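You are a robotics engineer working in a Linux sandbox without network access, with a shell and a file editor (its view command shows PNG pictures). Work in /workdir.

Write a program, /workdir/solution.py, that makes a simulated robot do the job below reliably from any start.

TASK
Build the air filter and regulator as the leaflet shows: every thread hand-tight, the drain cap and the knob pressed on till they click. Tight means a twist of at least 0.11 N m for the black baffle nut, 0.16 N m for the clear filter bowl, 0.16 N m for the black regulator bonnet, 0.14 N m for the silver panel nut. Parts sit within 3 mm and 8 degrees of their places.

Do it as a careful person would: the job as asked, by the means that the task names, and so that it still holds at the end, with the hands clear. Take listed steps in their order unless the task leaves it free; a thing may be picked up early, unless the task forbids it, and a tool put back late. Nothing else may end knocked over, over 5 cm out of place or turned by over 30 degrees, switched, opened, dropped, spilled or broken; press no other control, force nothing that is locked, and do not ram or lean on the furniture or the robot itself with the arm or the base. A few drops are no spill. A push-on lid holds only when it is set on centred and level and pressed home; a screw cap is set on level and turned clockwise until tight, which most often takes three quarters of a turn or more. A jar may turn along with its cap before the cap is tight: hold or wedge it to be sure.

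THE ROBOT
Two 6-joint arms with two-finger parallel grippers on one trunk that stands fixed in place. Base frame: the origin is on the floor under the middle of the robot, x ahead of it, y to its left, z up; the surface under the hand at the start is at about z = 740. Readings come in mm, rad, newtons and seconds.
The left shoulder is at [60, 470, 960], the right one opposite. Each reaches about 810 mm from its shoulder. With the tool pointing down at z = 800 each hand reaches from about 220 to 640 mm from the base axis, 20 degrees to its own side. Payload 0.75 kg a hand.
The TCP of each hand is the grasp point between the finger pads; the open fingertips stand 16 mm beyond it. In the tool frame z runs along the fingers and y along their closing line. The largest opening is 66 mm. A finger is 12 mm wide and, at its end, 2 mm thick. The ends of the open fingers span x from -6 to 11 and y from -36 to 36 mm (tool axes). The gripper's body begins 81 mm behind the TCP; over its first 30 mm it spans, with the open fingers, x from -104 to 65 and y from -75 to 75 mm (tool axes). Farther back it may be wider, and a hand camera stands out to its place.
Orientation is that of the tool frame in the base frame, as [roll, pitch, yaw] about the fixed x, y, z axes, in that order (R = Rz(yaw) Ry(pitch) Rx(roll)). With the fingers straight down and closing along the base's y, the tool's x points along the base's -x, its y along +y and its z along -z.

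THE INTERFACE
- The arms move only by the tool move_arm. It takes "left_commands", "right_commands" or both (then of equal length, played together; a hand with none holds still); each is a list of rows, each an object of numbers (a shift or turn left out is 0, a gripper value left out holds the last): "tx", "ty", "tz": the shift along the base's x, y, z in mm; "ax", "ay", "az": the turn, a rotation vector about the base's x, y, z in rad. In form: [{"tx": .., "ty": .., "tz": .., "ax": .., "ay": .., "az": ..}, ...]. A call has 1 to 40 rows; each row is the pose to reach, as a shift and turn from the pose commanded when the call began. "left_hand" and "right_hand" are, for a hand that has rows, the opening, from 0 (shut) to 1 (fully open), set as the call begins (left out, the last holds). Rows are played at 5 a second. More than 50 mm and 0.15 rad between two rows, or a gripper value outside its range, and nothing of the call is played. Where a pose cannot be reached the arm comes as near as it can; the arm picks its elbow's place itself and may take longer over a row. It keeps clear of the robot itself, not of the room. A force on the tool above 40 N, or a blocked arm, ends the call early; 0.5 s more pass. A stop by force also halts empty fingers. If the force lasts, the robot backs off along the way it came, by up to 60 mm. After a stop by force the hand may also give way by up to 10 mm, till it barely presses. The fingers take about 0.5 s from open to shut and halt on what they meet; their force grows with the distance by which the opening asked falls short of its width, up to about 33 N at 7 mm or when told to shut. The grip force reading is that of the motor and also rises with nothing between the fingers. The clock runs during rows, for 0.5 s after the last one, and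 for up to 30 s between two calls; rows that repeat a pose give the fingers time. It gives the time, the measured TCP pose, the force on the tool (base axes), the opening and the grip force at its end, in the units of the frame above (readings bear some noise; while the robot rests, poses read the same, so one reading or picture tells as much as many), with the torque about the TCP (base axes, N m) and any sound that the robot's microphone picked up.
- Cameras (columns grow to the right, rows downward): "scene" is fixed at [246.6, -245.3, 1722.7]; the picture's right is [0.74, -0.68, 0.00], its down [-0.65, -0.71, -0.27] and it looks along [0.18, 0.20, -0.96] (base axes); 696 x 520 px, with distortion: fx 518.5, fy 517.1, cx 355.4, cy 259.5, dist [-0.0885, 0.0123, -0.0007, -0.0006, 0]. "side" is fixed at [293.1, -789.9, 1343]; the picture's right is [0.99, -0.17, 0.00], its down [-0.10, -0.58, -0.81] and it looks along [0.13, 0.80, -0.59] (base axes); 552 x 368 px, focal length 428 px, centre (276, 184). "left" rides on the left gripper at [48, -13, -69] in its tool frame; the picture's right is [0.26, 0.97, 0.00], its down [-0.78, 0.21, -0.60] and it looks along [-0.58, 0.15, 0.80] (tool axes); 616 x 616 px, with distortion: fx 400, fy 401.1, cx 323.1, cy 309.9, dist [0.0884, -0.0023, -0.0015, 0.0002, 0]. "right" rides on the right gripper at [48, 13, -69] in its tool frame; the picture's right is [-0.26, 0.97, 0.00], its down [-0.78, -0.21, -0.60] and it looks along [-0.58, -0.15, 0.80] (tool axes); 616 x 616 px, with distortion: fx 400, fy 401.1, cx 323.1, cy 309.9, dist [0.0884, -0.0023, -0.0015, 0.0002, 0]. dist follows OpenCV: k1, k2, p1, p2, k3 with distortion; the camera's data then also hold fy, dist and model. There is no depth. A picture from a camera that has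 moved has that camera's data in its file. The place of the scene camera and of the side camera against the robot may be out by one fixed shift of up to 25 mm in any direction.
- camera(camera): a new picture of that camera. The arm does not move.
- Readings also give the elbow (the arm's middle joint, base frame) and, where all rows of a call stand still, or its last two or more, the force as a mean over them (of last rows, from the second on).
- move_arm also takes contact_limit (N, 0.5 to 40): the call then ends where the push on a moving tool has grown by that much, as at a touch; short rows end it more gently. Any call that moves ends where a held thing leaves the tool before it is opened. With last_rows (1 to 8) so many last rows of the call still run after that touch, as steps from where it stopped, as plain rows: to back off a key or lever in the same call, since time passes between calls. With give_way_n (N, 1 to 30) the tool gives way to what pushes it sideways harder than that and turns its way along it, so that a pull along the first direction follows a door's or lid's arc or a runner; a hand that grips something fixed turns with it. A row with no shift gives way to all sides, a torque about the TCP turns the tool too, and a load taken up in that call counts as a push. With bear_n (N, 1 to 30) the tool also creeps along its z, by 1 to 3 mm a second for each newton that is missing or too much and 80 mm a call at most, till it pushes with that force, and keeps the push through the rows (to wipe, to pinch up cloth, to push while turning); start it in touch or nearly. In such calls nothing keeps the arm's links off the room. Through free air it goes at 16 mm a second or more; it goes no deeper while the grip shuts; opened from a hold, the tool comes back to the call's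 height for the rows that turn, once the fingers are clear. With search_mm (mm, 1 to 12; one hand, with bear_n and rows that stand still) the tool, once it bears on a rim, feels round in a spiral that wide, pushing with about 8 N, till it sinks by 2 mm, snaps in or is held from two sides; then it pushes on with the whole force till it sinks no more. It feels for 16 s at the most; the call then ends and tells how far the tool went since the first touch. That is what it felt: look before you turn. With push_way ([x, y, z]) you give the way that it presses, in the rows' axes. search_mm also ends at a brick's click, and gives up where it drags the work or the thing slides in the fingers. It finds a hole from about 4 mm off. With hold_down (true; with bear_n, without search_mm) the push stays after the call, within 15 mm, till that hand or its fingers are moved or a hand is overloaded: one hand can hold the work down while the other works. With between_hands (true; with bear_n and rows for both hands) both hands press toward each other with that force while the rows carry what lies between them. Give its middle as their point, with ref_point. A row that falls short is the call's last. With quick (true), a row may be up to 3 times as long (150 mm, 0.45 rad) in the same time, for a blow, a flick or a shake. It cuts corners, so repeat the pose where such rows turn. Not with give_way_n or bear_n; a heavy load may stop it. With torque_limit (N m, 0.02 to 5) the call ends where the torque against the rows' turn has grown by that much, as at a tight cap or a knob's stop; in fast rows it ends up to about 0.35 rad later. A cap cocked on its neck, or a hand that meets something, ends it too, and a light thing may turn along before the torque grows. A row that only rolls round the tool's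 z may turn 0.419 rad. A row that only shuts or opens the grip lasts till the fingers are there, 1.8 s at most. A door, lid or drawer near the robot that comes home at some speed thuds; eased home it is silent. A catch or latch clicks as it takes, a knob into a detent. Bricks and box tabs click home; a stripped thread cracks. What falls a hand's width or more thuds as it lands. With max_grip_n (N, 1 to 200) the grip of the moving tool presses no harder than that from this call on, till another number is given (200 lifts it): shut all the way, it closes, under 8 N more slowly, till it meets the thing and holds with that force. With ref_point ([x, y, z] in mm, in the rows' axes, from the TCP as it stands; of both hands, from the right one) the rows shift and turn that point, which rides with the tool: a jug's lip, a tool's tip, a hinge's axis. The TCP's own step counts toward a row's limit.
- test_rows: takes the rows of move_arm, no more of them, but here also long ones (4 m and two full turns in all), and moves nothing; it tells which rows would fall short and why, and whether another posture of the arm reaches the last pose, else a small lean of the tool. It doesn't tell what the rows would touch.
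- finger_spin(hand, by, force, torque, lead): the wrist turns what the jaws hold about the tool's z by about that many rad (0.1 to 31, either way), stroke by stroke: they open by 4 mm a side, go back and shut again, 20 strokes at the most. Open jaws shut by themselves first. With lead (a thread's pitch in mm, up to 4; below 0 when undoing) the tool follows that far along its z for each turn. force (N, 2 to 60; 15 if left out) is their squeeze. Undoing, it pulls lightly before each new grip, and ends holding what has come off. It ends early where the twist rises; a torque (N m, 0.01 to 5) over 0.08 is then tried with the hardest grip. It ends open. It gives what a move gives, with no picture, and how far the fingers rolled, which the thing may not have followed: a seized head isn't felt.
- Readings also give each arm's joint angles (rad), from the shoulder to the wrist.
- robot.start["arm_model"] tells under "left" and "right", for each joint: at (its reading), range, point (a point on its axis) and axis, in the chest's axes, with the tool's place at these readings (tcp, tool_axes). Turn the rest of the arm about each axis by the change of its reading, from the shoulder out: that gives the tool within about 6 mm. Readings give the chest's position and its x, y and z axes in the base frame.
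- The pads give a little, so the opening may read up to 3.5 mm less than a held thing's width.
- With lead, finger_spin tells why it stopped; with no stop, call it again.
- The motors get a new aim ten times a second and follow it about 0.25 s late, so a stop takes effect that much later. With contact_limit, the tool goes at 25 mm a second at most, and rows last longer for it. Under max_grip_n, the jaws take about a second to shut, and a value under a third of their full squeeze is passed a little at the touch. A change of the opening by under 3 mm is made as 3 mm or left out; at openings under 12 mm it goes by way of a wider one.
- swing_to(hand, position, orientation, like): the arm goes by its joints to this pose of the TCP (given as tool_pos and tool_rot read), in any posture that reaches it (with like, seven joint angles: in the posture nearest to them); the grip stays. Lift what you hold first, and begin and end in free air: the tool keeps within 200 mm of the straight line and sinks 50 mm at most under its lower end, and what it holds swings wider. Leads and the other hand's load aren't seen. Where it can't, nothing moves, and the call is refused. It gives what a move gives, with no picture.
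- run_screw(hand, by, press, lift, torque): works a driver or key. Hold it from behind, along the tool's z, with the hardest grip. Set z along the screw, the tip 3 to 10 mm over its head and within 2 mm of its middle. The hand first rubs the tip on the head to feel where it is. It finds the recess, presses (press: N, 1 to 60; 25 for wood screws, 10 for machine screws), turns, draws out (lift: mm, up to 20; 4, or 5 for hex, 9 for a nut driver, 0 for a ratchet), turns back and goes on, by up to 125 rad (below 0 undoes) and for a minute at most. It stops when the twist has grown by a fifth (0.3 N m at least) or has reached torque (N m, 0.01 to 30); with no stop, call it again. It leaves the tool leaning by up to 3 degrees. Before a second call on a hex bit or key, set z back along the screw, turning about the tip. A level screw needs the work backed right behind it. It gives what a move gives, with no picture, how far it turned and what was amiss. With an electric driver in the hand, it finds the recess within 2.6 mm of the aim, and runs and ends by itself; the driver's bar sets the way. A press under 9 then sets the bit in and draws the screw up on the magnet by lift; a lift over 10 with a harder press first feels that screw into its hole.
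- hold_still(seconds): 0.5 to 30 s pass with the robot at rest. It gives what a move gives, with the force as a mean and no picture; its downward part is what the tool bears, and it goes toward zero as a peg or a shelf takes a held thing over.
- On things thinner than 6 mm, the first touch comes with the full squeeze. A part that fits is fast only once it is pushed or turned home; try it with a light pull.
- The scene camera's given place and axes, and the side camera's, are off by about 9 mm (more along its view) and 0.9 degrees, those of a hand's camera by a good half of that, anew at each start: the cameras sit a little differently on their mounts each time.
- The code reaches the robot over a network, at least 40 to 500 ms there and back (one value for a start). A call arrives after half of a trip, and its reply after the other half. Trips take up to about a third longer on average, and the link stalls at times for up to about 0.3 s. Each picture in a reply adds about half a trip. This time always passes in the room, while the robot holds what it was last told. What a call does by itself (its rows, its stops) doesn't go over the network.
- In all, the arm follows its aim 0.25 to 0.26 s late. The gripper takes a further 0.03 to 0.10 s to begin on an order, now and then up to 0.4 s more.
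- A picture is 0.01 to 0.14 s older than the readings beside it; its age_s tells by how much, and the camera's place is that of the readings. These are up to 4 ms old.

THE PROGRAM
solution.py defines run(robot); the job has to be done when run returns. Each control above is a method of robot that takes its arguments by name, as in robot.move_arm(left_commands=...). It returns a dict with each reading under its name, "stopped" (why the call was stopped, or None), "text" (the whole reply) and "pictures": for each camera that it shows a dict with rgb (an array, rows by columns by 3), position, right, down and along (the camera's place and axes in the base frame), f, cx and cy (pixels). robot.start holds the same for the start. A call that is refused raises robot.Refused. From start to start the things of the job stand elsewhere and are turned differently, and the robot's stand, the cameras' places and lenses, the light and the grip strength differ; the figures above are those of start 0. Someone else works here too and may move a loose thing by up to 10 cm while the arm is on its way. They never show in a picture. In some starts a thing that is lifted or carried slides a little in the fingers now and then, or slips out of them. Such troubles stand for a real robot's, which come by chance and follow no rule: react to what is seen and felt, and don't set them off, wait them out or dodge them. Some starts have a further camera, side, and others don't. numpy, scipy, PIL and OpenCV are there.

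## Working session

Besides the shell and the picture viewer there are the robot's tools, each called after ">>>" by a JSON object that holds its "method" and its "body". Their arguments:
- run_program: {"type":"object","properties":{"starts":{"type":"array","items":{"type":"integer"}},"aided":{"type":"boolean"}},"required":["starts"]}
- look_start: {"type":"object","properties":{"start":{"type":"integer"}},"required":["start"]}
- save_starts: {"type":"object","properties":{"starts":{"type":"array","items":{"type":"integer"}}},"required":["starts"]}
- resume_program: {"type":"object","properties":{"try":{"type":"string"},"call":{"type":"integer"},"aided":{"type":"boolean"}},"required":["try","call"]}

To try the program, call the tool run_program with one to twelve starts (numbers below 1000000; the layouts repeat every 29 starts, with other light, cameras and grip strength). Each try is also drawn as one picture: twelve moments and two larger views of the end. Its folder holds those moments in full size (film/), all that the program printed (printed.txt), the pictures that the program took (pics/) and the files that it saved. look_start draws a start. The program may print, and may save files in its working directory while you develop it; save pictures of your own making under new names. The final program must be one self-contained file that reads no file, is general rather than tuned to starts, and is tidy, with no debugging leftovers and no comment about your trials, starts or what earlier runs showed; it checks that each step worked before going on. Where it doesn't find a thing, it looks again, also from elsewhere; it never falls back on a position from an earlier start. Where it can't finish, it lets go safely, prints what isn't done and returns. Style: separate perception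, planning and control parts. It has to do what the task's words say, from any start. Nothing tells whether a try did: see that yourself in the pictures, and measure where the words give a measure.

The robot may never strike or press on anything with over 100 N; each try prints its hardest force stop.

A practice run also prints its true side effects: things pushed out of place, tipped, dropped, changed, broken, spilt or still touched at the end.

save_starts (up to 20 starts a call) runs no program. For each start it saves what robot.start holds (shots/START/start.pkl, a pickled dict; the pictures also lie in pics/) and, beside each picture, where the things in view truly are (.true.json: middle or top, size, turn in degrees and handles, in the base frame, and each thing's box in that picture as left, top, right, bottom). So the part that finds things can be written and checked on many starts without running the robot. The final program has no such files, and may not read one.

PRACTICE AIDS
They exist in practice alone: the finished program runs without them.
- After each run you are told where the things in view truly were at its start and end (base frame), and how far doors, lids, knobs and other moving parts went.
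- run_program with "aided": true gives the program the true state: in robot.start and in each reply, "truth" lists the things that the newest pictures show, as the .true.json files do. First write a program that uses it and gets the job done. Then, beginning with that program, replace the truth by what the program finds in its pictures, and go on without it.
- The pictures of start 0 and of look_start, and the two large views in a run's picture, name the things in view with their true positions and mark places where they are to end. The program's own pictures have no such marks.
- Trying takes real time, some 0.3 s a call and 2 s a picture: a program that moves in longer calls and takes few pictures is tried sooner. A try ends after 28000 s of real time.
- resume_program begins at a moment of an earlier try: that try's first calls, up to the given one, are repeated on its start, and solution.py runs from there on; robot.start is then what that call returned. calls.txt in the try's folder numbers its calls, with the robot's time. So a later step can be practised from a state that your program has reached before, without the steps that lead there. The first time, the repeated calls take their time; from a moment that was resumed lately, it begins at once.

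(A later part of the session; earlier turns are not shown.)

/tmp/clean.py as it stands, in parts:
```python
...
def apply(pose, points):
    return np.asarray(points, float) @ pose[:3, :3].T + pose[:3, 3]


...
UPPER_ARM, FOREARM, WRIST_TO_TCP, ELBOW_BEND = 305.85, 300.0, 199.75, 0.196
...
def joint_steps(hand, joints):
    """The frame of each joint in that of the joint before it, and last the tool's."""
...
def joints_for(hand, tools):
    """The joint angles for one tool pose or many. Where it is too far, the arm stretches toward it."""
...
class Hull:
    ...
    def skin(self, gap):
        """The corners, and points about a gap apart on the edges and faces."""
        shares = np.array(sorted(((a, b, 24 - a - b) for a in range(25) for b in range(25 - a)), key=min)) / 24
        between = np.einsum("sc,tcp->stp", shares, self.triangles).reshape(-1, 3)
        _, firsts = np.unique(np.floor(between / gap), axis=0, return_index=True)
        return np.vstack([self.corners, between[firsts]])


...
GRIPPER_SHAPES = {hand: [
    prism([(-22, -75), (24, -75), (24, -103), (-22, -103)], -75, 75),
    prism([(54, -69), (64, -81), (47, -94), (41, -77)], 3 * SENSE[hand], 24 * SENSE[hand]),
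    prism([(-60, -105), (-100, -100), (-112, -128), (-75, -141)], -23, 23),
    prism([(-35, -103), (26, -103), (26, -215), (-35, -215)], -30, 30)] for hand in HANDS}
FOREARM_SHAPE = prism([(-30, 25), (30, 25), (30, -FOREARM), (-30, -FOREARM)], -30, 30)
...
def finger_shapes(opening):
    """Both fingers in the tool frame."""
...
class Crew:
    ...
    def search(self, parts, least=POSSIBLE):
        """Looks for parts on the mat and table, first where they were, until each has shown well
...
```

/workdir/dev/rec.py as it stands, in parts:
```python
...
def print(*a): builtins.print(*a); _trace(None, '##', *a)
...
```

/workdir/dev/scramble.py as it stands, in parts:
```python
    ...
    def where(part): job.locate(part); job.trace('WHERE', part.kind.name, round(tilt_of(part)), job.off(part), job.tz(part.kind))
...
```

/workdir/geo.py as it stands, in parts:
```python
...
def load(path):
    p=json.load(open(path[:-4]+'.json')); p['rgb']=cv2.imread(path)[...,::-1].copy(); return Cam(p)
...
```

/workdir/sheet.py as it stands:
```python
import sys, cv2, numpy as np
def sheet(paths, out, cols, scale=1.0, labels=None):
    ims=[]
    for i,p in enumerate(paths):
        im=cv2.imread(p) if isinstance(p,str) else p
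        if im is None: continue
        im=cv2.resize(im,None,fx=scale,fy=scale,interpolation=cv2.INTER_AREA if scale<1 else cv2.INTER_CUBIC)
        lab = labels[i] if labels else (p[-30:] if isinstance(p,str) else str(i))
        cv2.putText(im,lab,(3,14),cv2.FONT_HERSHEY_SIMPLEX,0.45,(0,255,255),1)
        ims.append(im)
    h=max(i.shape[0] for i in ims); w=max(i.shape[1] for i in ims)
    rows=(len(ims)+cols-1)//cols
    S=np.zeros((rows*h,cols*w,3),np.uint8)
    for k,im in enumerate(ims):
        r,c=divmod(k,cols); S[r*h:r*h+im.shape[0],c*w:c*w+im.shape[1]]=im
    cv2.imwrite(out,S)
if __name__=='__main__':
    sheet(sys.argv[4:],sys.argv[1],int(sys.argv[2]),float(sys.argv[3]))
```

```bash
cd /workdir && cat > dev/stand.py <<'EOF'
exec(open('lib.py').read())
import pickle,re,collections
out=pickle.load(open('runs/051_start109/tests.pkl','rb'))
c=collections.Counter(); D=[]
for hand,T,t in out:
    m=re.search(r'\(row (\d+): ([^;]*);',t)
    why=m.group(2) if m else t[:40]
    c[hand,why]+=1
    k=int(m.group(1))-1 if m else None
    D.append((hand,T,k,why))
print(c)
W=[]
for hand,T,k,why in D:
    if 'body' in why:
        w=T[k,:3,3]-T[k,:3,2]*WRIST_TO_TCP; q=joints_for(hand,T[k])
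        W.append((hand[0],k,*w.round(),round(np.degrees(np.arccos(-T[k,2,2]))),*q.round(2)))
for w in sorted(W,key=lambda w:w[2])[::3]: print(*w)
EOF
python3 - < dev/stand.py
```

```text
Counter({('right', "the arm would meet the robot's body"): 182, ('right', 'every row is in reach'): 144, ('left', "the arm would meet the robot's body"): 76, ('left', 'every row is in reach'): 61, ('right', 'joint 6 at its end (1 is at the shoulder)'): 21, ('left', 'joint 6 at its end (1 is at the shoulder)'): 11, ('right', "the arm can't take that pose from this posture"): 3, ('left', 'joint 4 at its end (1 is at the shoulder)'): 1, ('left', "the arm can't take that pose from this posture"): 1})
r 11 100.0 11.0 928.0 74 1.49 0.8 1.49 -0.77 1.93 2.33
l 19 103.0 48.0 977.0 41 1.47 0.55 1.79 -1.1 0.62 1.91
r 15 106.0 -117.0 920.0 70 1.44 0.56 2.07 -1.17 1.38 2.25
r 14 109.0 -18.0 930.0 68 1.46 0.73 1.63 -1.67 0.93 2.34
r 17 110.0 8.0 977.0 46 1.47 0.69 1.5 -0.92 1.13 -1.16
r 11 113.0 52.0 975.0 60 1.47 0.83 1.24 -1.29 0.79 -1.26
r 16 116.0 -3.0 937.0 62 1.45 0.75 1.56 -1.9 0.52 2.5
l 10 117.0 155.0 975.0 62 1.39 0.33 2.22 -1.68 0.9 -0.65
r 17 121.0 -1.0 948.0 57 1.44 0.73 1.55 -1.03 1.31 1.86
l 15 123.0 92.0 977.0 51 1.41 0.46 1.97 -1.38 0.76 -1.07
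r 21 125.0 -290.0 932.0 54 1.22 0.3 2.69 -1.84 0.89 2.47
r 11 127.0 -163.0 974.0 60 1.35 0.32 2.24 -0.75 1.44 -0.4
r 13 130.0 -37.0 975.0 56 1.41 0.59 1.72 -0.63 1.62 -0.35
l 19 131.0 106.0 953.0 51 1.38 0.49 2.02 -1.66 0.61 2.4
l 17 133.0 91.0 1012.0 29 1.38 0.38 1.94 -0.53 1.09 2.57
r 20 134.0 -28.0 1003.0 24 1.41 0.56 1.66 -0.5 1.0 -0.95
l 9 134.0 327.0 968.0 66 1.09 0.06 2.8 -2.04 1.01 0.06
r 21 136.0 -267.0 997.0 24 1.21 0.03 2.6 -0.85 0.53 -0.73
l 20 136.0 169.0 961.0 45 1.32 0.35 2.26 -0.9 1.04 2.7
r 15 138.0 -156.0 977.0 50 1.33 0.33 2.21 -1.53 0.72 -0.49
r 20 139.0 -235.0 955.0 48 1.25 0.27 2.49 -1.85 0.65 2.49
r 22 141.0 -217.0 964.0 38 1.26 0.26 2.43 -1.33 0.64 2.18
r 18 142.0 -249.0 990.0 38 1.22 0.1 2.53 -0.59 1.04 2.58
r 26 144.0 -232.0 914.0 49 1.23 0.44 2.46 -1.27 0.91 2.8
r 18 145.0 4.0 996.0 35 1.39 0.66 1.49 -0.4 1.47 2.54
l 20 145.0 167.0 883.0 71 1.3 0.62 2.21 -1.31 1.31 0.17
r 18 147.0 -89.0 1013.0 25 1.35 0.39 1.92 -0.42 0.47 0.37
l 15 149.0 109.0 1034.0 23 1.33 0.3 1.98 -0.38 0.53 0.8
l 17 151.0 99.0 932.0 62 1.33 0.57 1.97 -0.64 1.55 2.47
r 25 153.0 -154.0 967.0 27 1.28 0.37 2.19 -0.97 0.45 2.1
l 20 154.0 -70.0 980.0 37 1.4 0.9 1.07 -0.67 1.29 -1.26
l 27 155.0 101.0 899.0 53 1.32 0.66 1.96 -1.42 0.89 2.37
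r 19 157.0 -118.0 1006.0 26 1.3 0.34 2.03 -0.38 1.09 2.69
r 21 158.0 -258.0 1007.0 15 1.14 0.03 2.53 -0.46 0.63 -1.15
r 17 159.0 -187.0 876.0 79 1.23 0.63 2.26 -1.06 1.5 2.56
r 22 160.0 53.0 942.0 48 1.38 0.92 1.19 -0.69 1.55 2.61
r 25 161.0 50.0 881.0 63 1.38 1.04 1.17 -1.16 1.32 2.38
l 29 162.0 305.0 885.0 54 1.01 0.55 2.64 -1.95 0.95 2.88
r 12 163.0 -2.0 969.0 60 1.35 0.7 1.51 -1.18 1.19 -1.31
l 11 164.0 50.0 974.0 60 1.33 0.58 1.74 -1.96 0.44 -0.48
l 32 165.0 314.0 908.0 37 0.98 0.43 2.68 -1.83 0.64 2.64
r 22 167.0 -84.0 886.0 67 1.3 0.74 1.86 -0.87 1.51 2.22
r 20 168.0 -106.0 1012.0 16 1.28 0.36 1.97 -0.32 0.94 2.49
r 19 170.0 -289.0 1014.0 20 1.03 -0.05 2.6 -0.42 0.82 -0.39
r 19 170.0 -13.0 976.0 41 1.34 0.67 1.56 -0.83 1.11 -1.41
r 18 173.0 -292.0 1028.0 11 1.01 -0.11 2.59 -0.28 0.72 2.38
l 16 173.0 131.0 977.0 48 1.25 0.4 2.08 -0.79 1.24 -0.63
l 26 175.0 255.0 968.0 23 1.08 0.21 2.51 -0.84 0.54 1.8
r 25 176.0 -170.0 966.0 28 1.2 0.36 2.22 -1.07 0.35 1.5
l 32 178.0 139.0 878.0 49 1.23 0.68 2.06 -1.46 0.83 2.64
r 24 179.0 5.0 871.0 68 1.33 0.95 1.41 -0.93 1.63 -0.76
l 22 181.0 186.0 1000.0 16 1.17 0.23 2.26 -0.43 0.74 -1.03
l 20 182.0 24.0 977.0 38 1.3 0.64 1.6 -0.87 0.86 -1.19
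l 30 183.0 -43.0 868.0 57 1.34 1.07 1.17 -1.02 1.33 2.35
l 13 185.0 265.0 969.0 57 1.02 0.2 2.52 -1.0 1.2 -0.72
r 23 187.0 -165.0 978.0 28 1.18 0.34 2.18 -0.38 1.03 2.17
l 22 187.0 -70.0 988.0 26 1.34 0.92 1.01 -0.24 0.8 0.65
l 12 189.0 141.0 965.0 61 1.2 0.43 2.09 -2.3 0.56 -0.17
r 20 191.0 -59.0 853.0 80 1.26 0.88 1.69 -1.2 1.6 -0.49
r 24 192.0 83.0 987.0 17 1.34 0.98 0.89 -0.23 1.45 -0.92
l 33 193.0 44.0 858.0 55 1.27 0.9 1.62 -1.29 0.99 -1.09
r 27 195.0 -79.0 966.0 20 1.24 0.55 1.83 -0.38 0.96 -0.6
l 18 195.0 122.0 1011.0 26 1.2 0.35 2.0 -0.29 1.18 2.59
l 15 196.0 4.0 971.0 53 1.29 0.72 1.48 -0.72 1.58 -1.19
r 23 200.0 -263.0 843.0 78 0.98 0.73 2.39 -2.64 1.35 2.86
r 29 201.0 -158.0 958.0 17 1.15 0.43 2.14 -0.55 0.52 -1.82
r 28 202.0 -188.0 965.0 15 1.11 0.35 2.24 -0.52 0.54 1.54
r 24 203.0 -2.0 995.0 6 1.27 0.69 1.45 -0.12 1.05 2.43
r 20 203.0 18.0 1020.0 0 1.29 0.7 1.32 -0.0 1.11 -0.2
l 15 204.0 155.0 1050.0 2 1.14 0.2 2.07 -0.01 0.84 2.9
r 29 206.0 -132.0 963.0 10 1.16 0.46 2.03 -0.26 0.72 1.87
l 17 207.0 -79.0 1038.0 3 1.31 0.91 0.85 -0.03 1.41 -0.87
r 6 209.0 -203.0 943.0 79 1.06 0.41 2.28 -0.84 1.68 -0.76
r 25 211.0 6.0 952.0 36 1.26 0.8 1.4 -0.35 1.49 2.92
l 29 212.0 97.0 964.0 6 1.18 0.53 1.88 -0.13 0.65 1.03
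r 30 214.0 19.0 824.0 71 1.27 1.13 1.2 -1.23 1.45 -1.3
r 27 217.0 -29.0 965.0 21 1.23 0.68 1.57 -0.19 0.55 0.11
r 24 219.0 -141.0 967.0 31 1.12 0.44 2.04 -0.94 0.59 -1.45
r 27 220.0 -58.0 967.0 19 1.2 0.62 1.7 -0.37 0.59 -1.95
r 23 224.0 -54.0 969.0 33 1.2 0.62 1.68 -0.67 1.06 -1.15
l 23 225.0 228.0 1000.0 8 0.97 0.2 2.32 0.06 0.5 -0.62
r 30 228.0 -371.0 932.0 30 0.53 0.3 2.68 -1.1 0.59 2.55
l 28 230.0 10.0 960.0 20 1.22 0.75 1.45 -0.24 1.22 2.68
r 27 236.0 -64.0 952.0 29 1.16 0.65 1.7 0.22 0.3 2.71
r 30 244.0 -245.0 959.0 4 0.88 0.33 2.34 0.05 0.42 -0.27
l 32 251.0 -21.0 948.0 2 1.2 0.89 1.22 -0.01 0.99 -0.07
```

```bash
cd /workdir && cat >> dev/stand.py <<'EOF'
print('-----')
def box_dist(P,X0=190,Z0=850):
    dx,dz=P[:,0]-X0,P[:,2]-Z0
    return np.where((dx<0)&(dz<0),np.maximum(dx,dz),np.hypot(np.maximum(dx,0),np.maximum(dz,0)))
def pieces(hand,T):
    q=joints_for(hand,T); fr=list(accumulate(joint_steps(hand,q),np.matmul))
    op=66 if hand=='left' else 22
    return [apply(fr[6],np.vstack([s.skin(9) for s in finger_shapes(op)]))]+[apply(fr[6],s.skin(14)) for s in GRIPPER_SHAPES[hand]]+[apply(fr[3],FOREARM_SHAPE.skin(20))]
R=[]
for hand,T,k,why in D:
    if 'body' in why and k>0:
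        ps=pieces(hand,T[k]); d=[box_dist(p).min() for p in ps]; i=int(np.argmin(d)); p=ps[i][box_dist(ps[i]).argmin()]
        w=T[k,:3,3]-T[k,:3,2]*WRIST_TO_TCP
        R.append((round(min(d)),i,hand[0],p.round().tolist(),w.round().tolist(),np.round(d).tolist(),round(np.degrees(np.arccos(-T[k,2,2]))),T[k,:3,0].round(1).tolist()))
R.sort(key=lambda r:r[0])
print(np.percentile([r[0] for r in R],[0,5,25,50,75,90,95,100]))
for r in R[::12]+R[-25:]: print(*r)
EOF
python3 - < dev/stand.py | sed -n '/-----/,$p'
```

```text
-----
[-31.  -24.  -19.  -16.  -13.  -11.6 -10.   18. ]
-31 4 l [159.0, 160.0, 818.0] [193.0, 171.0, 842.0] [79.0, 49.0, 68.0, 72.0, -31.0, -28.0] 62 [-0.3, 0.5, -0.8]
-24 1 r [154.0, -92.0, 826.0] [181.0, 18.0, 915.0] [-8.0, -24.0, 8.0, 60.0, -13.0, 17.0] 51 [-0.4, 0.5, -0.8]
-22 2 r [160.0, -128.0, 828.0] [153.0, -154.0, 967.0] [-4.0, -4.0, -22.0, 81.0, 15.0, 73.0] 27 [-0.9, -0.0, -0.4]
-21 2 r [169.0, -185.0, 828.0] [136.0, -213.0, 963.0] [-5.0, -5.0, -21.0, 83.0, 20.0, 76.0] 42 [-0.6, -0.5, -0.7]
-20 0 r [170.0, -358.0, 829.0] [173.0, -218.0, 907.0] [-20.0, -9.0, -6.0, 77.0, -2.0, 22.0] 66 [-0.3, 0.3, -0.9]
-19 3 r [166.0, -278.0, 831.0] [126.0, -303.0, 967.0] [42.0, 25.0, 103.0, -19.0, 32.0, 81.0] 62 [0.5, -0.4, 0.8]
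-18 0 r [171.0, -249.0, 832.0] [187.0, -165.0, 978.0] [-18.0, 8.0, -11.0, 84.0, 29.0, 85.0] 28 [-0.7, 0.6, -0.4]
-18 5 l [168.0, 250.0, 832.0] [192.0, 237.0, 860.0] [13.0, -14.0, 43.0, 70.0, -14.0, -18.0] 73 [-0.3, -0.1, -0.9]
-17 1 r [172.0, -99.0, 833.0] [157.0, 16.0, 897.0] [-16.0, -17.0, -12.0, 66.0, -13.0, -1.0] 64 [-0.5, 0.2, -0.8]
-16 2 r [168.0, -114.0, 834.0] [206.0, -132.0, 963.0] [-5.0, -12.0, -16.0, 76.0, 13.0, 70.0] 10 [-0.9, 0.5, -0.2]
-16 0 r [174.0, -28.0, 831.0] [195.0, 18.0, 982.0] [-16.0, 8.0, -2.0, 71.0, 33.0, 88.0] 21 [-0.5, 0.8, -0.4]
-16 4 l [173.0, 179.0, 834.0] [186.0, 148.0, 872.0] [20.0, -8.0, 43.0, 64.0, -16.0, -10.0] 58 [-0.4, -0.4, -0.8]
-15 0 r [175.0, -57.0, 834.0] [134.0, -28.0, 1003.0] [-15.0, 21.0, 55.0, 20.0, 47.0, 105.0] 24 [0.8, -0.5, 0.4]
-15 2 r [175.0, 43.0, 833.0] [109.0, -18.0, 930.0] [13.0, 13.0, -15.0, 102.0, 19.0, 39.0] 68 [-0.4, -0.1, -0.9]
-15 3 l [175.0, 272.0, 835.0] [185.0, 265.0, 969.0] [35.0, 48.0, 112.0, -15.0, 45.0, 80.0] 57 [0.5, 0.2, 0.8]
-14 0 r [176.0, -295.0, 835.0] [166.0, -212.0, 951.0] [-14.0, -7.0, -7.0, 74.0, 12.0, 61.0] 42 [-0.5, 0.6, -0.7]
-13 3 r [149.0, 60.0, 837.0] [113.0, 52.0, 975.0] [30.0, 43.0, 104.0, -13.0, 43.0, 81.0] 60 [0.5, 0.2, 0.9]
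-13 3 r [136.0, -202.0, 837.0] [127.0, -163.0, 974.0] [21.0, 40.0, 97.0, -13.0, 44.0, 80.0] 60 [0.3, -0.4, 0.9]
-13 0 l [174.0, 76.0, 837.0] [141.0, 169.0, 989.0] [-13.0, 19.0, -0.0, 96.0, 43.0, 97.0] 35 [-0.6, 0.6, -0.6]
-12 4 l [176.0, 301.0, 838.0] [165.0, 314.0, 908.0] [23.0, 5.0, -11.0, 76.0, -12.0, 32.0] 37 [-0.8, 0.2, -0.5]
-11 3 l [170.0, 16.0, 839.0] [196.0, 4.0, 971.0] [44.0, 55.0, 120.0, -11.0, 49.0, 72.0] 53 [0.7, 0.1, 0.7]
-7 4 r [183.0, -197.0, 835.0] [173.0, -176.0, 891.0] [49.0, 25.0, 20.0, 86.0, -7.0, 7.0] 44 [-0.7, 0.2, -0.7]
-11 3 r [164.0, -89.0, 839.0] [220.0, -58.0, 967.0] [31.0, 21.0, 104.0, -11.0, 24.0, 72.0] 19 [0.9, 0.3, 0.3]
-11 5 r [177.0, 32.0, 839.0] [154.0, 39.0, 882.0] [71.0, 45.0, 45.0, 90.0, -7.0, -11.0] 68 [-0.4, -0.0, -0.9]
-11 5 r [179.0, -126.0, 825.0] [228.0, -110.0, 793.0] [107.0, 62.0, 114.0, 79.0, 4.0, -11.0] 79 [-0.1, 0.1, -1.0]
-11 3 r [178.0, -242.0, 839.0] [203.0, -238.0, 979.0] [9.0, 31.0, 83.0, -11.0, 38.0, 86.0] 43 [0.6, -0.5, 0.6]
-11 3 r [172.0, -17.0, 839.0] [234.0, -7.0, 963.0] [62.0, 44.0, 122.0, -11.0, 44.0, 73.0] 26 [0.9, -0.3, 0.4]
-11 4 l [177.0, 331.0, 839.0] [156.0, 287.0, 906.0] [15.0, -7.0, -6.0, 72.0, -11.0, 28.0] 43 [-0.7, -0.1, -0.7]
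-11 3 l [162.0, 162.0, 839.0] [117.0, 155.0, 975.0] [36.0, 48.0, 114.0, -11.0, 47.0, 86.0] 62 [0.5, -0.1, 0.9]
-11 0 l [179.0, -16.0, 832.0] [212.0, -59.0, 1013.0] [-11.0, 38.0, 29.0, 94.0, 66.0, 126.0] 3 [-0.8, -0.6, -0.1]
-11 3 l [170.0, 16.0, 839.0] [196.0, 4.0, 971.0] [44.0, 55.0, 120.0, -11.0, 49.0, 72.0] 53 [0.7, 0.1, 0.7]
-10 2 r [180.0, -169.0, 827.0] [106.0, -117.0, 920.0] [16.0, -0.0, -10.0, 86.0, 3.0, 29.0] 70 [-0.4, -0.2, -0.9]
-10 4 r [177.0, -44.0, 840.0] [157.0, -17.0, 890.0] [55.0, 21.0, 37.0, 79.0, -10.0, -4.0] 60 [-0.5, 0.3, -0.8]
-10 3 r [174.0, -68.0, 840.0] [224.0, -54.0, 969.0] [61.0, 44.0, 121.0, -10.0, 45.0, 75.0] 33 [0.8, -0.3, 0.5]
-10 4 r [180.0, -182.0, 839.0] [159.0, -187.0, 876.0] [20.0, 1.0, 24.0, 82.0, -10.0, -8.0] 79 [-0.4, -0.1, -0.9]
-10 3 l [140.0, -97.0, 840.0] [154.0, -70.0, 980.0] [8.0, 17.0, 83.0, -10.0, 31.0, 81.0] 37 [0.8, 0.2, 0.6]
-9 3 r [170.0, -288.0, 841.0] [196.0, -288.0, 974.0] [63.0, 61.0, 132.0, -9.0, 52.0, 84.0] 47 [0.7, 0.1, 0.7]
-9 5 l [164.0, 154.0, 841.0] [159.0, 125.0, 880.0] [21.0, -6.0, 30.0, 79.0, -7.0, -9.0] 71 [-0.4, 0.0, -0.9]
-9 4 l [181.0, 169.0, 837.0] [178.0, 139.0, 878.0] [61.0, 37.0, 36.0, 91.0, -9.0, -6.0] 49 [-0.6, -0.1, -0.8]
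-9 3 l [172.0, 163.0, 841.0] [237.0, 163.0, 960.0] [77.0, 61.0, 142.0, -9.0, 53.0, 77.0] 28 [0.9, -0.2, 0.5]
-8 5 r [178.0, -77.0, 842.0] [162.0, -57.0, 883.0] [65.0, 34.0, 43.0, 92.0, -8.0, -8.0] 64 [-0.5, -0.1, -0.9]
-7 5 r [165.0, -107.0, 843.0] [167.0, -84.0, 886.0] [18.0, -1.0, 13.0, 80.0, -5.0, -7.0] 67 [-0.6, -0.0, -0.8]
-7 4 r [183.0, -197.0, 835.0] [173.0, -176.0, 891.0] [49.0, 25.0, 20.0, 86.0, -7.0, 7.0] 44 [-0.7, 0.2, -0.7]
-6 4 l [184.0, 73.0, 840.0] [155.0, 101.0, 899.0] [45.0, 21.0, 18.0, 83.0, -6.0, 10.0] 53 [-0.6, 0.1, -0.8]
-5 4 l [185.0, -2.0, 843.0] [177.0, 35.0, 890.0] [47.0, 25.0, 18.0, 92.0, -5.0, 2.0] 45 [-0.7, 0.0, -0.7]
-4 0 r [185.0, -412.0, 846.0] [190.0, -321.0, 996.0] [-4.0, 26.0, 3.0, 102.0, 47.0, 104.0] 28 [-0.7, 0.6, -0.4]
18 0 r [204.0, -448.0, 861.0] [224.0, -394.0, 1000.0] [18.0, 34.0, 92.0, 27.0, 52.0, 108.0] 16 [0.9, -0.4, 0.2]
```

```bash
cd /workdir && nproc && for k in 0 1; do (echo "exec(open('dev/plan2.py').read()); sweep2(range($k,29,2))" | OMP_NUM_THREADS=1 python3 - > /tmp/sweep_old_$k.txt 2>&1 &) ; done; sleep 20; grep -n "class Part" -A62 src/40_scene.py; grep -n "class Block" -A25 src/20_shapes.py; sed -n 1,35p src/35_catalog.py; grep -n "ROOM_SHAPES\|strain(" src/*.py dev/*.py
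```

```text
2
7:class Part(Link):
8-    def __init__(self, belief, kind):
9-        super().__init__(belief, shapes=[kind.shape])
10-        self.kind, self.known = kind, False
11-        self.on = False      # it sits on its seat
12-        self.home = False    # and nothing more has to be done to it
13-        self.shaken = False  # since it was last seen there
14-        self.missed = []     # tool poses with which it could not be taken
15-
16-    def lies(self, parent, pose, spread):
17-        """It is found with this pose on the mat or the body, give or take a spread in their axes."""
18-        self.put(parent, pose, 0)
19-        axes = np.kron(np.eye(2), pose[:3, :3].T)
20-        self.belief.covariance[self.slot, self.slot] = axes @ np.diag(np.square(spread)) @ axes.T
21-        self.known = True
22-
23-    def reverse(self):
24-        """Takes its other end for its top."""
25-        signs, covariance = np.tile([-1, 1, -1], 2), self.belief.covariance
26-        self.offset, self.correction = self.offset @ self.correction @ self.kind.reversal, np.eye(4)
27-        covariance[self.slot] *= signs[:, None]
28-        covariance[:, self.slot] *= signs
29-
30-    @property
31-    def middle(self):
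32-        return apply(self.pose, UP * self.kind.height / 2)
33-
34-    @property
35-    def play(self):
36-        """How far it may stand above its seat by now, and by about how much it may lean there."""
37-        proud = 0 if self.home else self.kind.proud
38-        return proud, 0.03 + 0.1 * min(proud, 6) / self.kind.radius
39-
40-
41-class Scene:
42-    SLIDE = np.array([1, 1, 0, 0, 0, 0.01])  # of the body on the mat
43-
44-    def __init__(self, start):
45-        self.belief = Belief()
46-        self.hands = {hand: HandModel(self.belief, hand, start) for hand in HANDS}
47-        self.mat = Link(self.belief, shapes=[MAT])
48-        self.body = Link(self.belief, self.mat, None, (0.4, 0.4, 0.2, 0.001, 0.001, 0.002), BODY_SHAPES)
49-        self.parts = [Part(self.belief, kind) for kind in KINDS]
50-
51-    def follow(self, reply):
52-        for model in self.hands.values():
53-            model.follow(reply)
54-
55-    def jolt(self, shift):
56-        """The body stands loose on the mat, and may have been pushed about this far."""
57-        self.body.loosen(shift * self.SLIDE)
58-        for part in self.parts:
59-            part.shaken = True
60-
61-    def seat_of(self, kind, height=None):
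62-        return self.body.pose @ frame(kind.axis + UP * (kind.seat if height is None else height))
63-
64-    def on_seat(self, part):
65-        """How far a part is from its seat, and how far its axis leans."""
66-        pose, kind = part.seen_from(self.body), part.kind
67-        lean = np.arccos(np.clip(abs(pose[2, 2]) if kind.reversible else pose[2, 2], -1, 1))
68-        return kind.off_seat(pose), lean
69-
126:class Block:
127-    """A box with rounded edges, which show only where they are its outline."""
128-
129-    def __init__(self, low, high, rounding):
130-        self.low, self.high = np.array(low, float), np.array(high, float)
131-        self.rounding = rounding
132-        self.lumps = [np.array(list(product(*np.linspace(low, high, 5).T)))]
133-
134-    def outline(self, eye, gap):
135-        low, high = self.low + self.rounding, self.high - self.rounding
136-        pieces = [np.empty((0, 3, 3))]
137-        for axis, first, second in product(range(3), (-1, 1), (-1, 1)):
138-            along = np.eye(3)[axis]
139-            faces = np.eye(3)[[(axis + 1) % 3, (axis + 2) % 3]] * [[first], [second]]
140-            corner = faces.sum(0)
141-            start = np.where(corner > 0, high, low)
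142-            view = (eye - start) * (1 - along)
143-            if np.prod(faces @ view - self.rounding) < 0:
144-                out = np.cross(along, view)
145-                out = unit(out * np.sign(out @ corner) + unit(view) * self.rounding)
146-                start = start + out * self.rounding
147-                pieces.append(line_outline(start, start + along * (high - low), out, gap))
148-        return np.vstack(pieces)
149-
150-    def hides(self, points, eye):
151-        with np.errstate(all="ignore"):


# =====================================================================================
# The things of the job. The body's frame lies between its two axes, under its plate, and the
# mat's where the body first stands. A part's lies in the middle of its bottom, as it is built in.
# =====================================================================================

TABLE_TOP, MAT_TOP, BODY_LEVEL = 740.0, 752.0, 754.1
STUD_TOP = 116.2
FILTER, REGULATOR = np.array([0.0, 48.0, 0.0]), np.array([0.0, -48.0, 0.0])
MAT = Block((-194.7, -329.5, -13.3), (104.7, 329.8, -2.1), 0.7)
MAT_CORE = Block(MAT.low + 2, MAT.high - 2, 0)
WORK_AREA = Block((-241, -560, -60), (215, 414, -14.1), 0)
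BOSS = [(21.45, 48.2, 0), (21.45, 60.5, 0), (20.05, 62.2, 1)]
BODY_SHAPES = [
    Block((-49.7, -94.7, 0), (49.7, 94.7, 11.95), 0.7),
    Block((-32.05, 15.9, 12.4), (32.05, 80.1, 48.25), 4.15),
    Block((-32.05, -80.1, 12.4), (32.05, -15.9, 48.25), 4.15),
    Block((-19.9, -20, 15.4), (19.9, 20, 42.75), 3.4),
    Turned(BOSS + [(2.85, 62.2, 0), (2.85, 115.2, 0), (1.85, 116.2, 1), (0, 116.2, 0)], frame(FILTER)),
    Turned(BOSS + [(8, 62.2, 0), (7, 60.9, 1), (7, 50, 0), (0, 50, 0)], frame(REGULATOR)),
    Turned([(15.7, 32, 1), (15.7, 40.8, 0), (14.6, 40.8, 1), (0, 40.8, 0)],
           frame(REGULATOR + 31.4 * UP, about_y(-np.pi / 2))),
    prism([(11.5 * np.cos(a), 30 + 11.5 * np.sin(a)) for a in np.arange(6) * np.pi / 3], -90, 90),
]
BLOCKS = np.array([column for shape in BODY_SHAPES[:4] for column in shape.columns(np.eye(4))])
STANDS = [Turned([(radius, -2, 0), (radius, top, 0), (0, top, 0)], frame((x, y, 0)))
          for x, y, radius, top in [(-145, 135, 20.4, 5), (-145, -135, 4.5, 7), (-145, -210, 8.5, 5),
                                    (-60, -210, 7.5, 7)]]
STANDS += [Block((-177, 129.5, -2), (-113, 140.5, 4), 0)]
STUD_ROOM = Turned([(6, 0, 0), (6, STUD_TOP, 0)], frame(FILTER))
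LEAFLET = [Block((180 + 0.6 * low, -220, -14), (420, 220, low + 30), 0) for low in range(-14, 250, 30)]
ROOM_SHAPES = [Block((-500, -2000, 0), (2000, 2000, TABLE_TOP), 0), Block((-500, -800, 0), (190, 800, 850), 0)]


src/35_catalog.py:33:ROOM_SHAPES = [Block((-500, -2000, 0), (2000, 2000, TABLE_TOP), 0), Block((-500, -800, 0), (190, 800, 850), 0)]
src/50_planning.py:18:        things = [(ROOM_SHAPES, np.eye(4)), ([MAT] + STANDS + LEAFLET, scene.mat.pose),
src/50_planning.py:80:def strain(angles):
src/50_planning.py:135:                cost[fit] += strain(scene.hands[hand].angles_for(shifted(tools[fit], rise * UP))) / 2
src/50_planning.py:334:    cost = 0.3 * strain(angles) + 8 * (steepness - elevation) ** 2 + 2 * (spin - aside) ** 2 + 3 * (far / distance - 1)
dev/plan3.py:19:    st=strain(sc.hands[hand].angles_for(T[ok])); ok=ok[np.isfinite(st)]
```

```bash
cd /workdir && cat runs/0[34]*/printed.txt | grep -h "^Setback" | sed 's/^Setback, [^:]*: //; s/[0-9.]\+/N/g' | cut -c1-150 | sort | uniq -c | sort -rn | head -30
```

```text
     92 the arm fell short
     44 it is not where it was
     30 it did not go home
     28 stopped in row N (right hand): the held thing left the tool; the commanded pose is now the measured one
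     25 injected drop
     21 the fingers did not get hold of it
     12 there is no way to take it
     10 stopped in row N (left hand): the held thing left the tool; the commanded pose is now the measured one
     10 it is nowhere to be seen
      9 it does not show between the fingers
      2 stopped in row N (right hand): the force on the tool passed its limit at N N (the readings are from after the stop); the commanded pose is now the mea
      2 it does not go on
      2 an earlier part has shifted
      1 stopped in row N (left hand): the force on the tool passed its limit at N N (the readings are from after the stop); the commanded pose is now the meas
      1 stopped in row N (left hand): the force on the tool passed its limit at N N (the readings are from after the stop) (hand on the other arm); the comman
      1 it is no longer on its thread
```

```bash
cd /workdir && grep -c "the arm fell short" runs/0[34]*/printed.txt | grep -v ":0"; grep -h -B1 "fell short" runs/039*/printed.txt runs/04[0-8]*/printed.txt runs/03[78]*/printed.txt | cut -c1-260 | head -30; cat /tmp/sweep_old_*.txt
```

```text
runs/037_start3/printed.txt:9
runs/039_start2/printed.txt:4
runs/049_start109/printed.txt:81
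!! 54 move_arm right hand out of reach, approached as far as the arm can: row 2 (row 2: joint 6 at its end (1 is at the shoulder); short by 8.0 mm and 0.0 rad)
Setback, small valve spring: the arm fell short
--
!! 151 move_arm right hand out of reach, approached as far as the arm can: row 3 (row 3: joint 6 at its end (1 is at the shoulder); short by 10.0 mm and 0.017 rad)
Setback, small valve spring: the arm fell short
--
!! 211 move_arm right hand out of reach, approached as far as the arm can: row 2 (row 2: joint 6 at its end (1 is at the shoulder); short by 6.0 mm and 0.0 rad)
Setback, small valve spring: the arm fell short
--
!! 233 move_arm right hand out of reach, approached as far as the arm can: row 2 (row 2: the arm would meet the robot's body; short by 6.0 mm and 0.017 rad)
Setback, small valve spring: the arm fell short
--
!! 129 move_arm right hand out of reach, approached as far as the arm can: row 4 (row 4: the arm would meet the other arm; short by 8.0 mm and 0.017 rad)
Setback, red bowl seal: the arm fell short
!! 132 move_arm left hand out of reach, approached as far as the arm can: row 1 (row 1: the arm would meet the other arm; short by 7.0 mm and 0.017 rad)
Setback, red bowl seal: the arm fell short
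!! 135 move_arm left hand out of reach, approached as far as the arm can: row 1 (row 1: the arm would meet the other arm; short by 9.0 mm and 0.017 rad)
Setback, red bowl seal: the arm fell short
!! 138 move_arm left hand out of reach, approached as far as the arm can: row 1 (row 1: the arm would meet the other arm; short by 10.0 mm and 0.017 rad)
Setback, red bowl seal: the arm fell short
!! 141 move_arm left hand out of reach, approached as far as the arm can: row 1 (row 1: the arm would meet the other arm; short by 9.0 mm and 0.017 rad)
Setback, red bowl seal: the arm fell short
!! 144 move_arm left hand out of reach, approached as far as the arm can: row 1 (row 1: the arm would meet the other arm; short by 9.0 mm and 0.017 rad)
Setback, red bowl seal: the arm fell short
!! 147 move_arm left hand out of reach, approached as far as the arm can: row 1 (row 1: the arm would meet the other arm; short by 9.0 mm and 0.017 rad)
Setback, red bowl seal: the arm fell short
!! 150 move_arm left hand out of reach, approached as far as the arm can: row 1 (row 1: the arm would meet the other arm; short by 9.0 mm and 0.017 rad)
Setback, red bowl seal: the arm fell short
--
!! 153 move_arm left hand out of reach, approached as far as the arm can: row 1 (row 1: the arm would meet the other arm; short by 9.0 mm and 0.017 rad)
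0 [  0. -50.] 7+12s 
1 [ 0. 50.] 6+11s 
```

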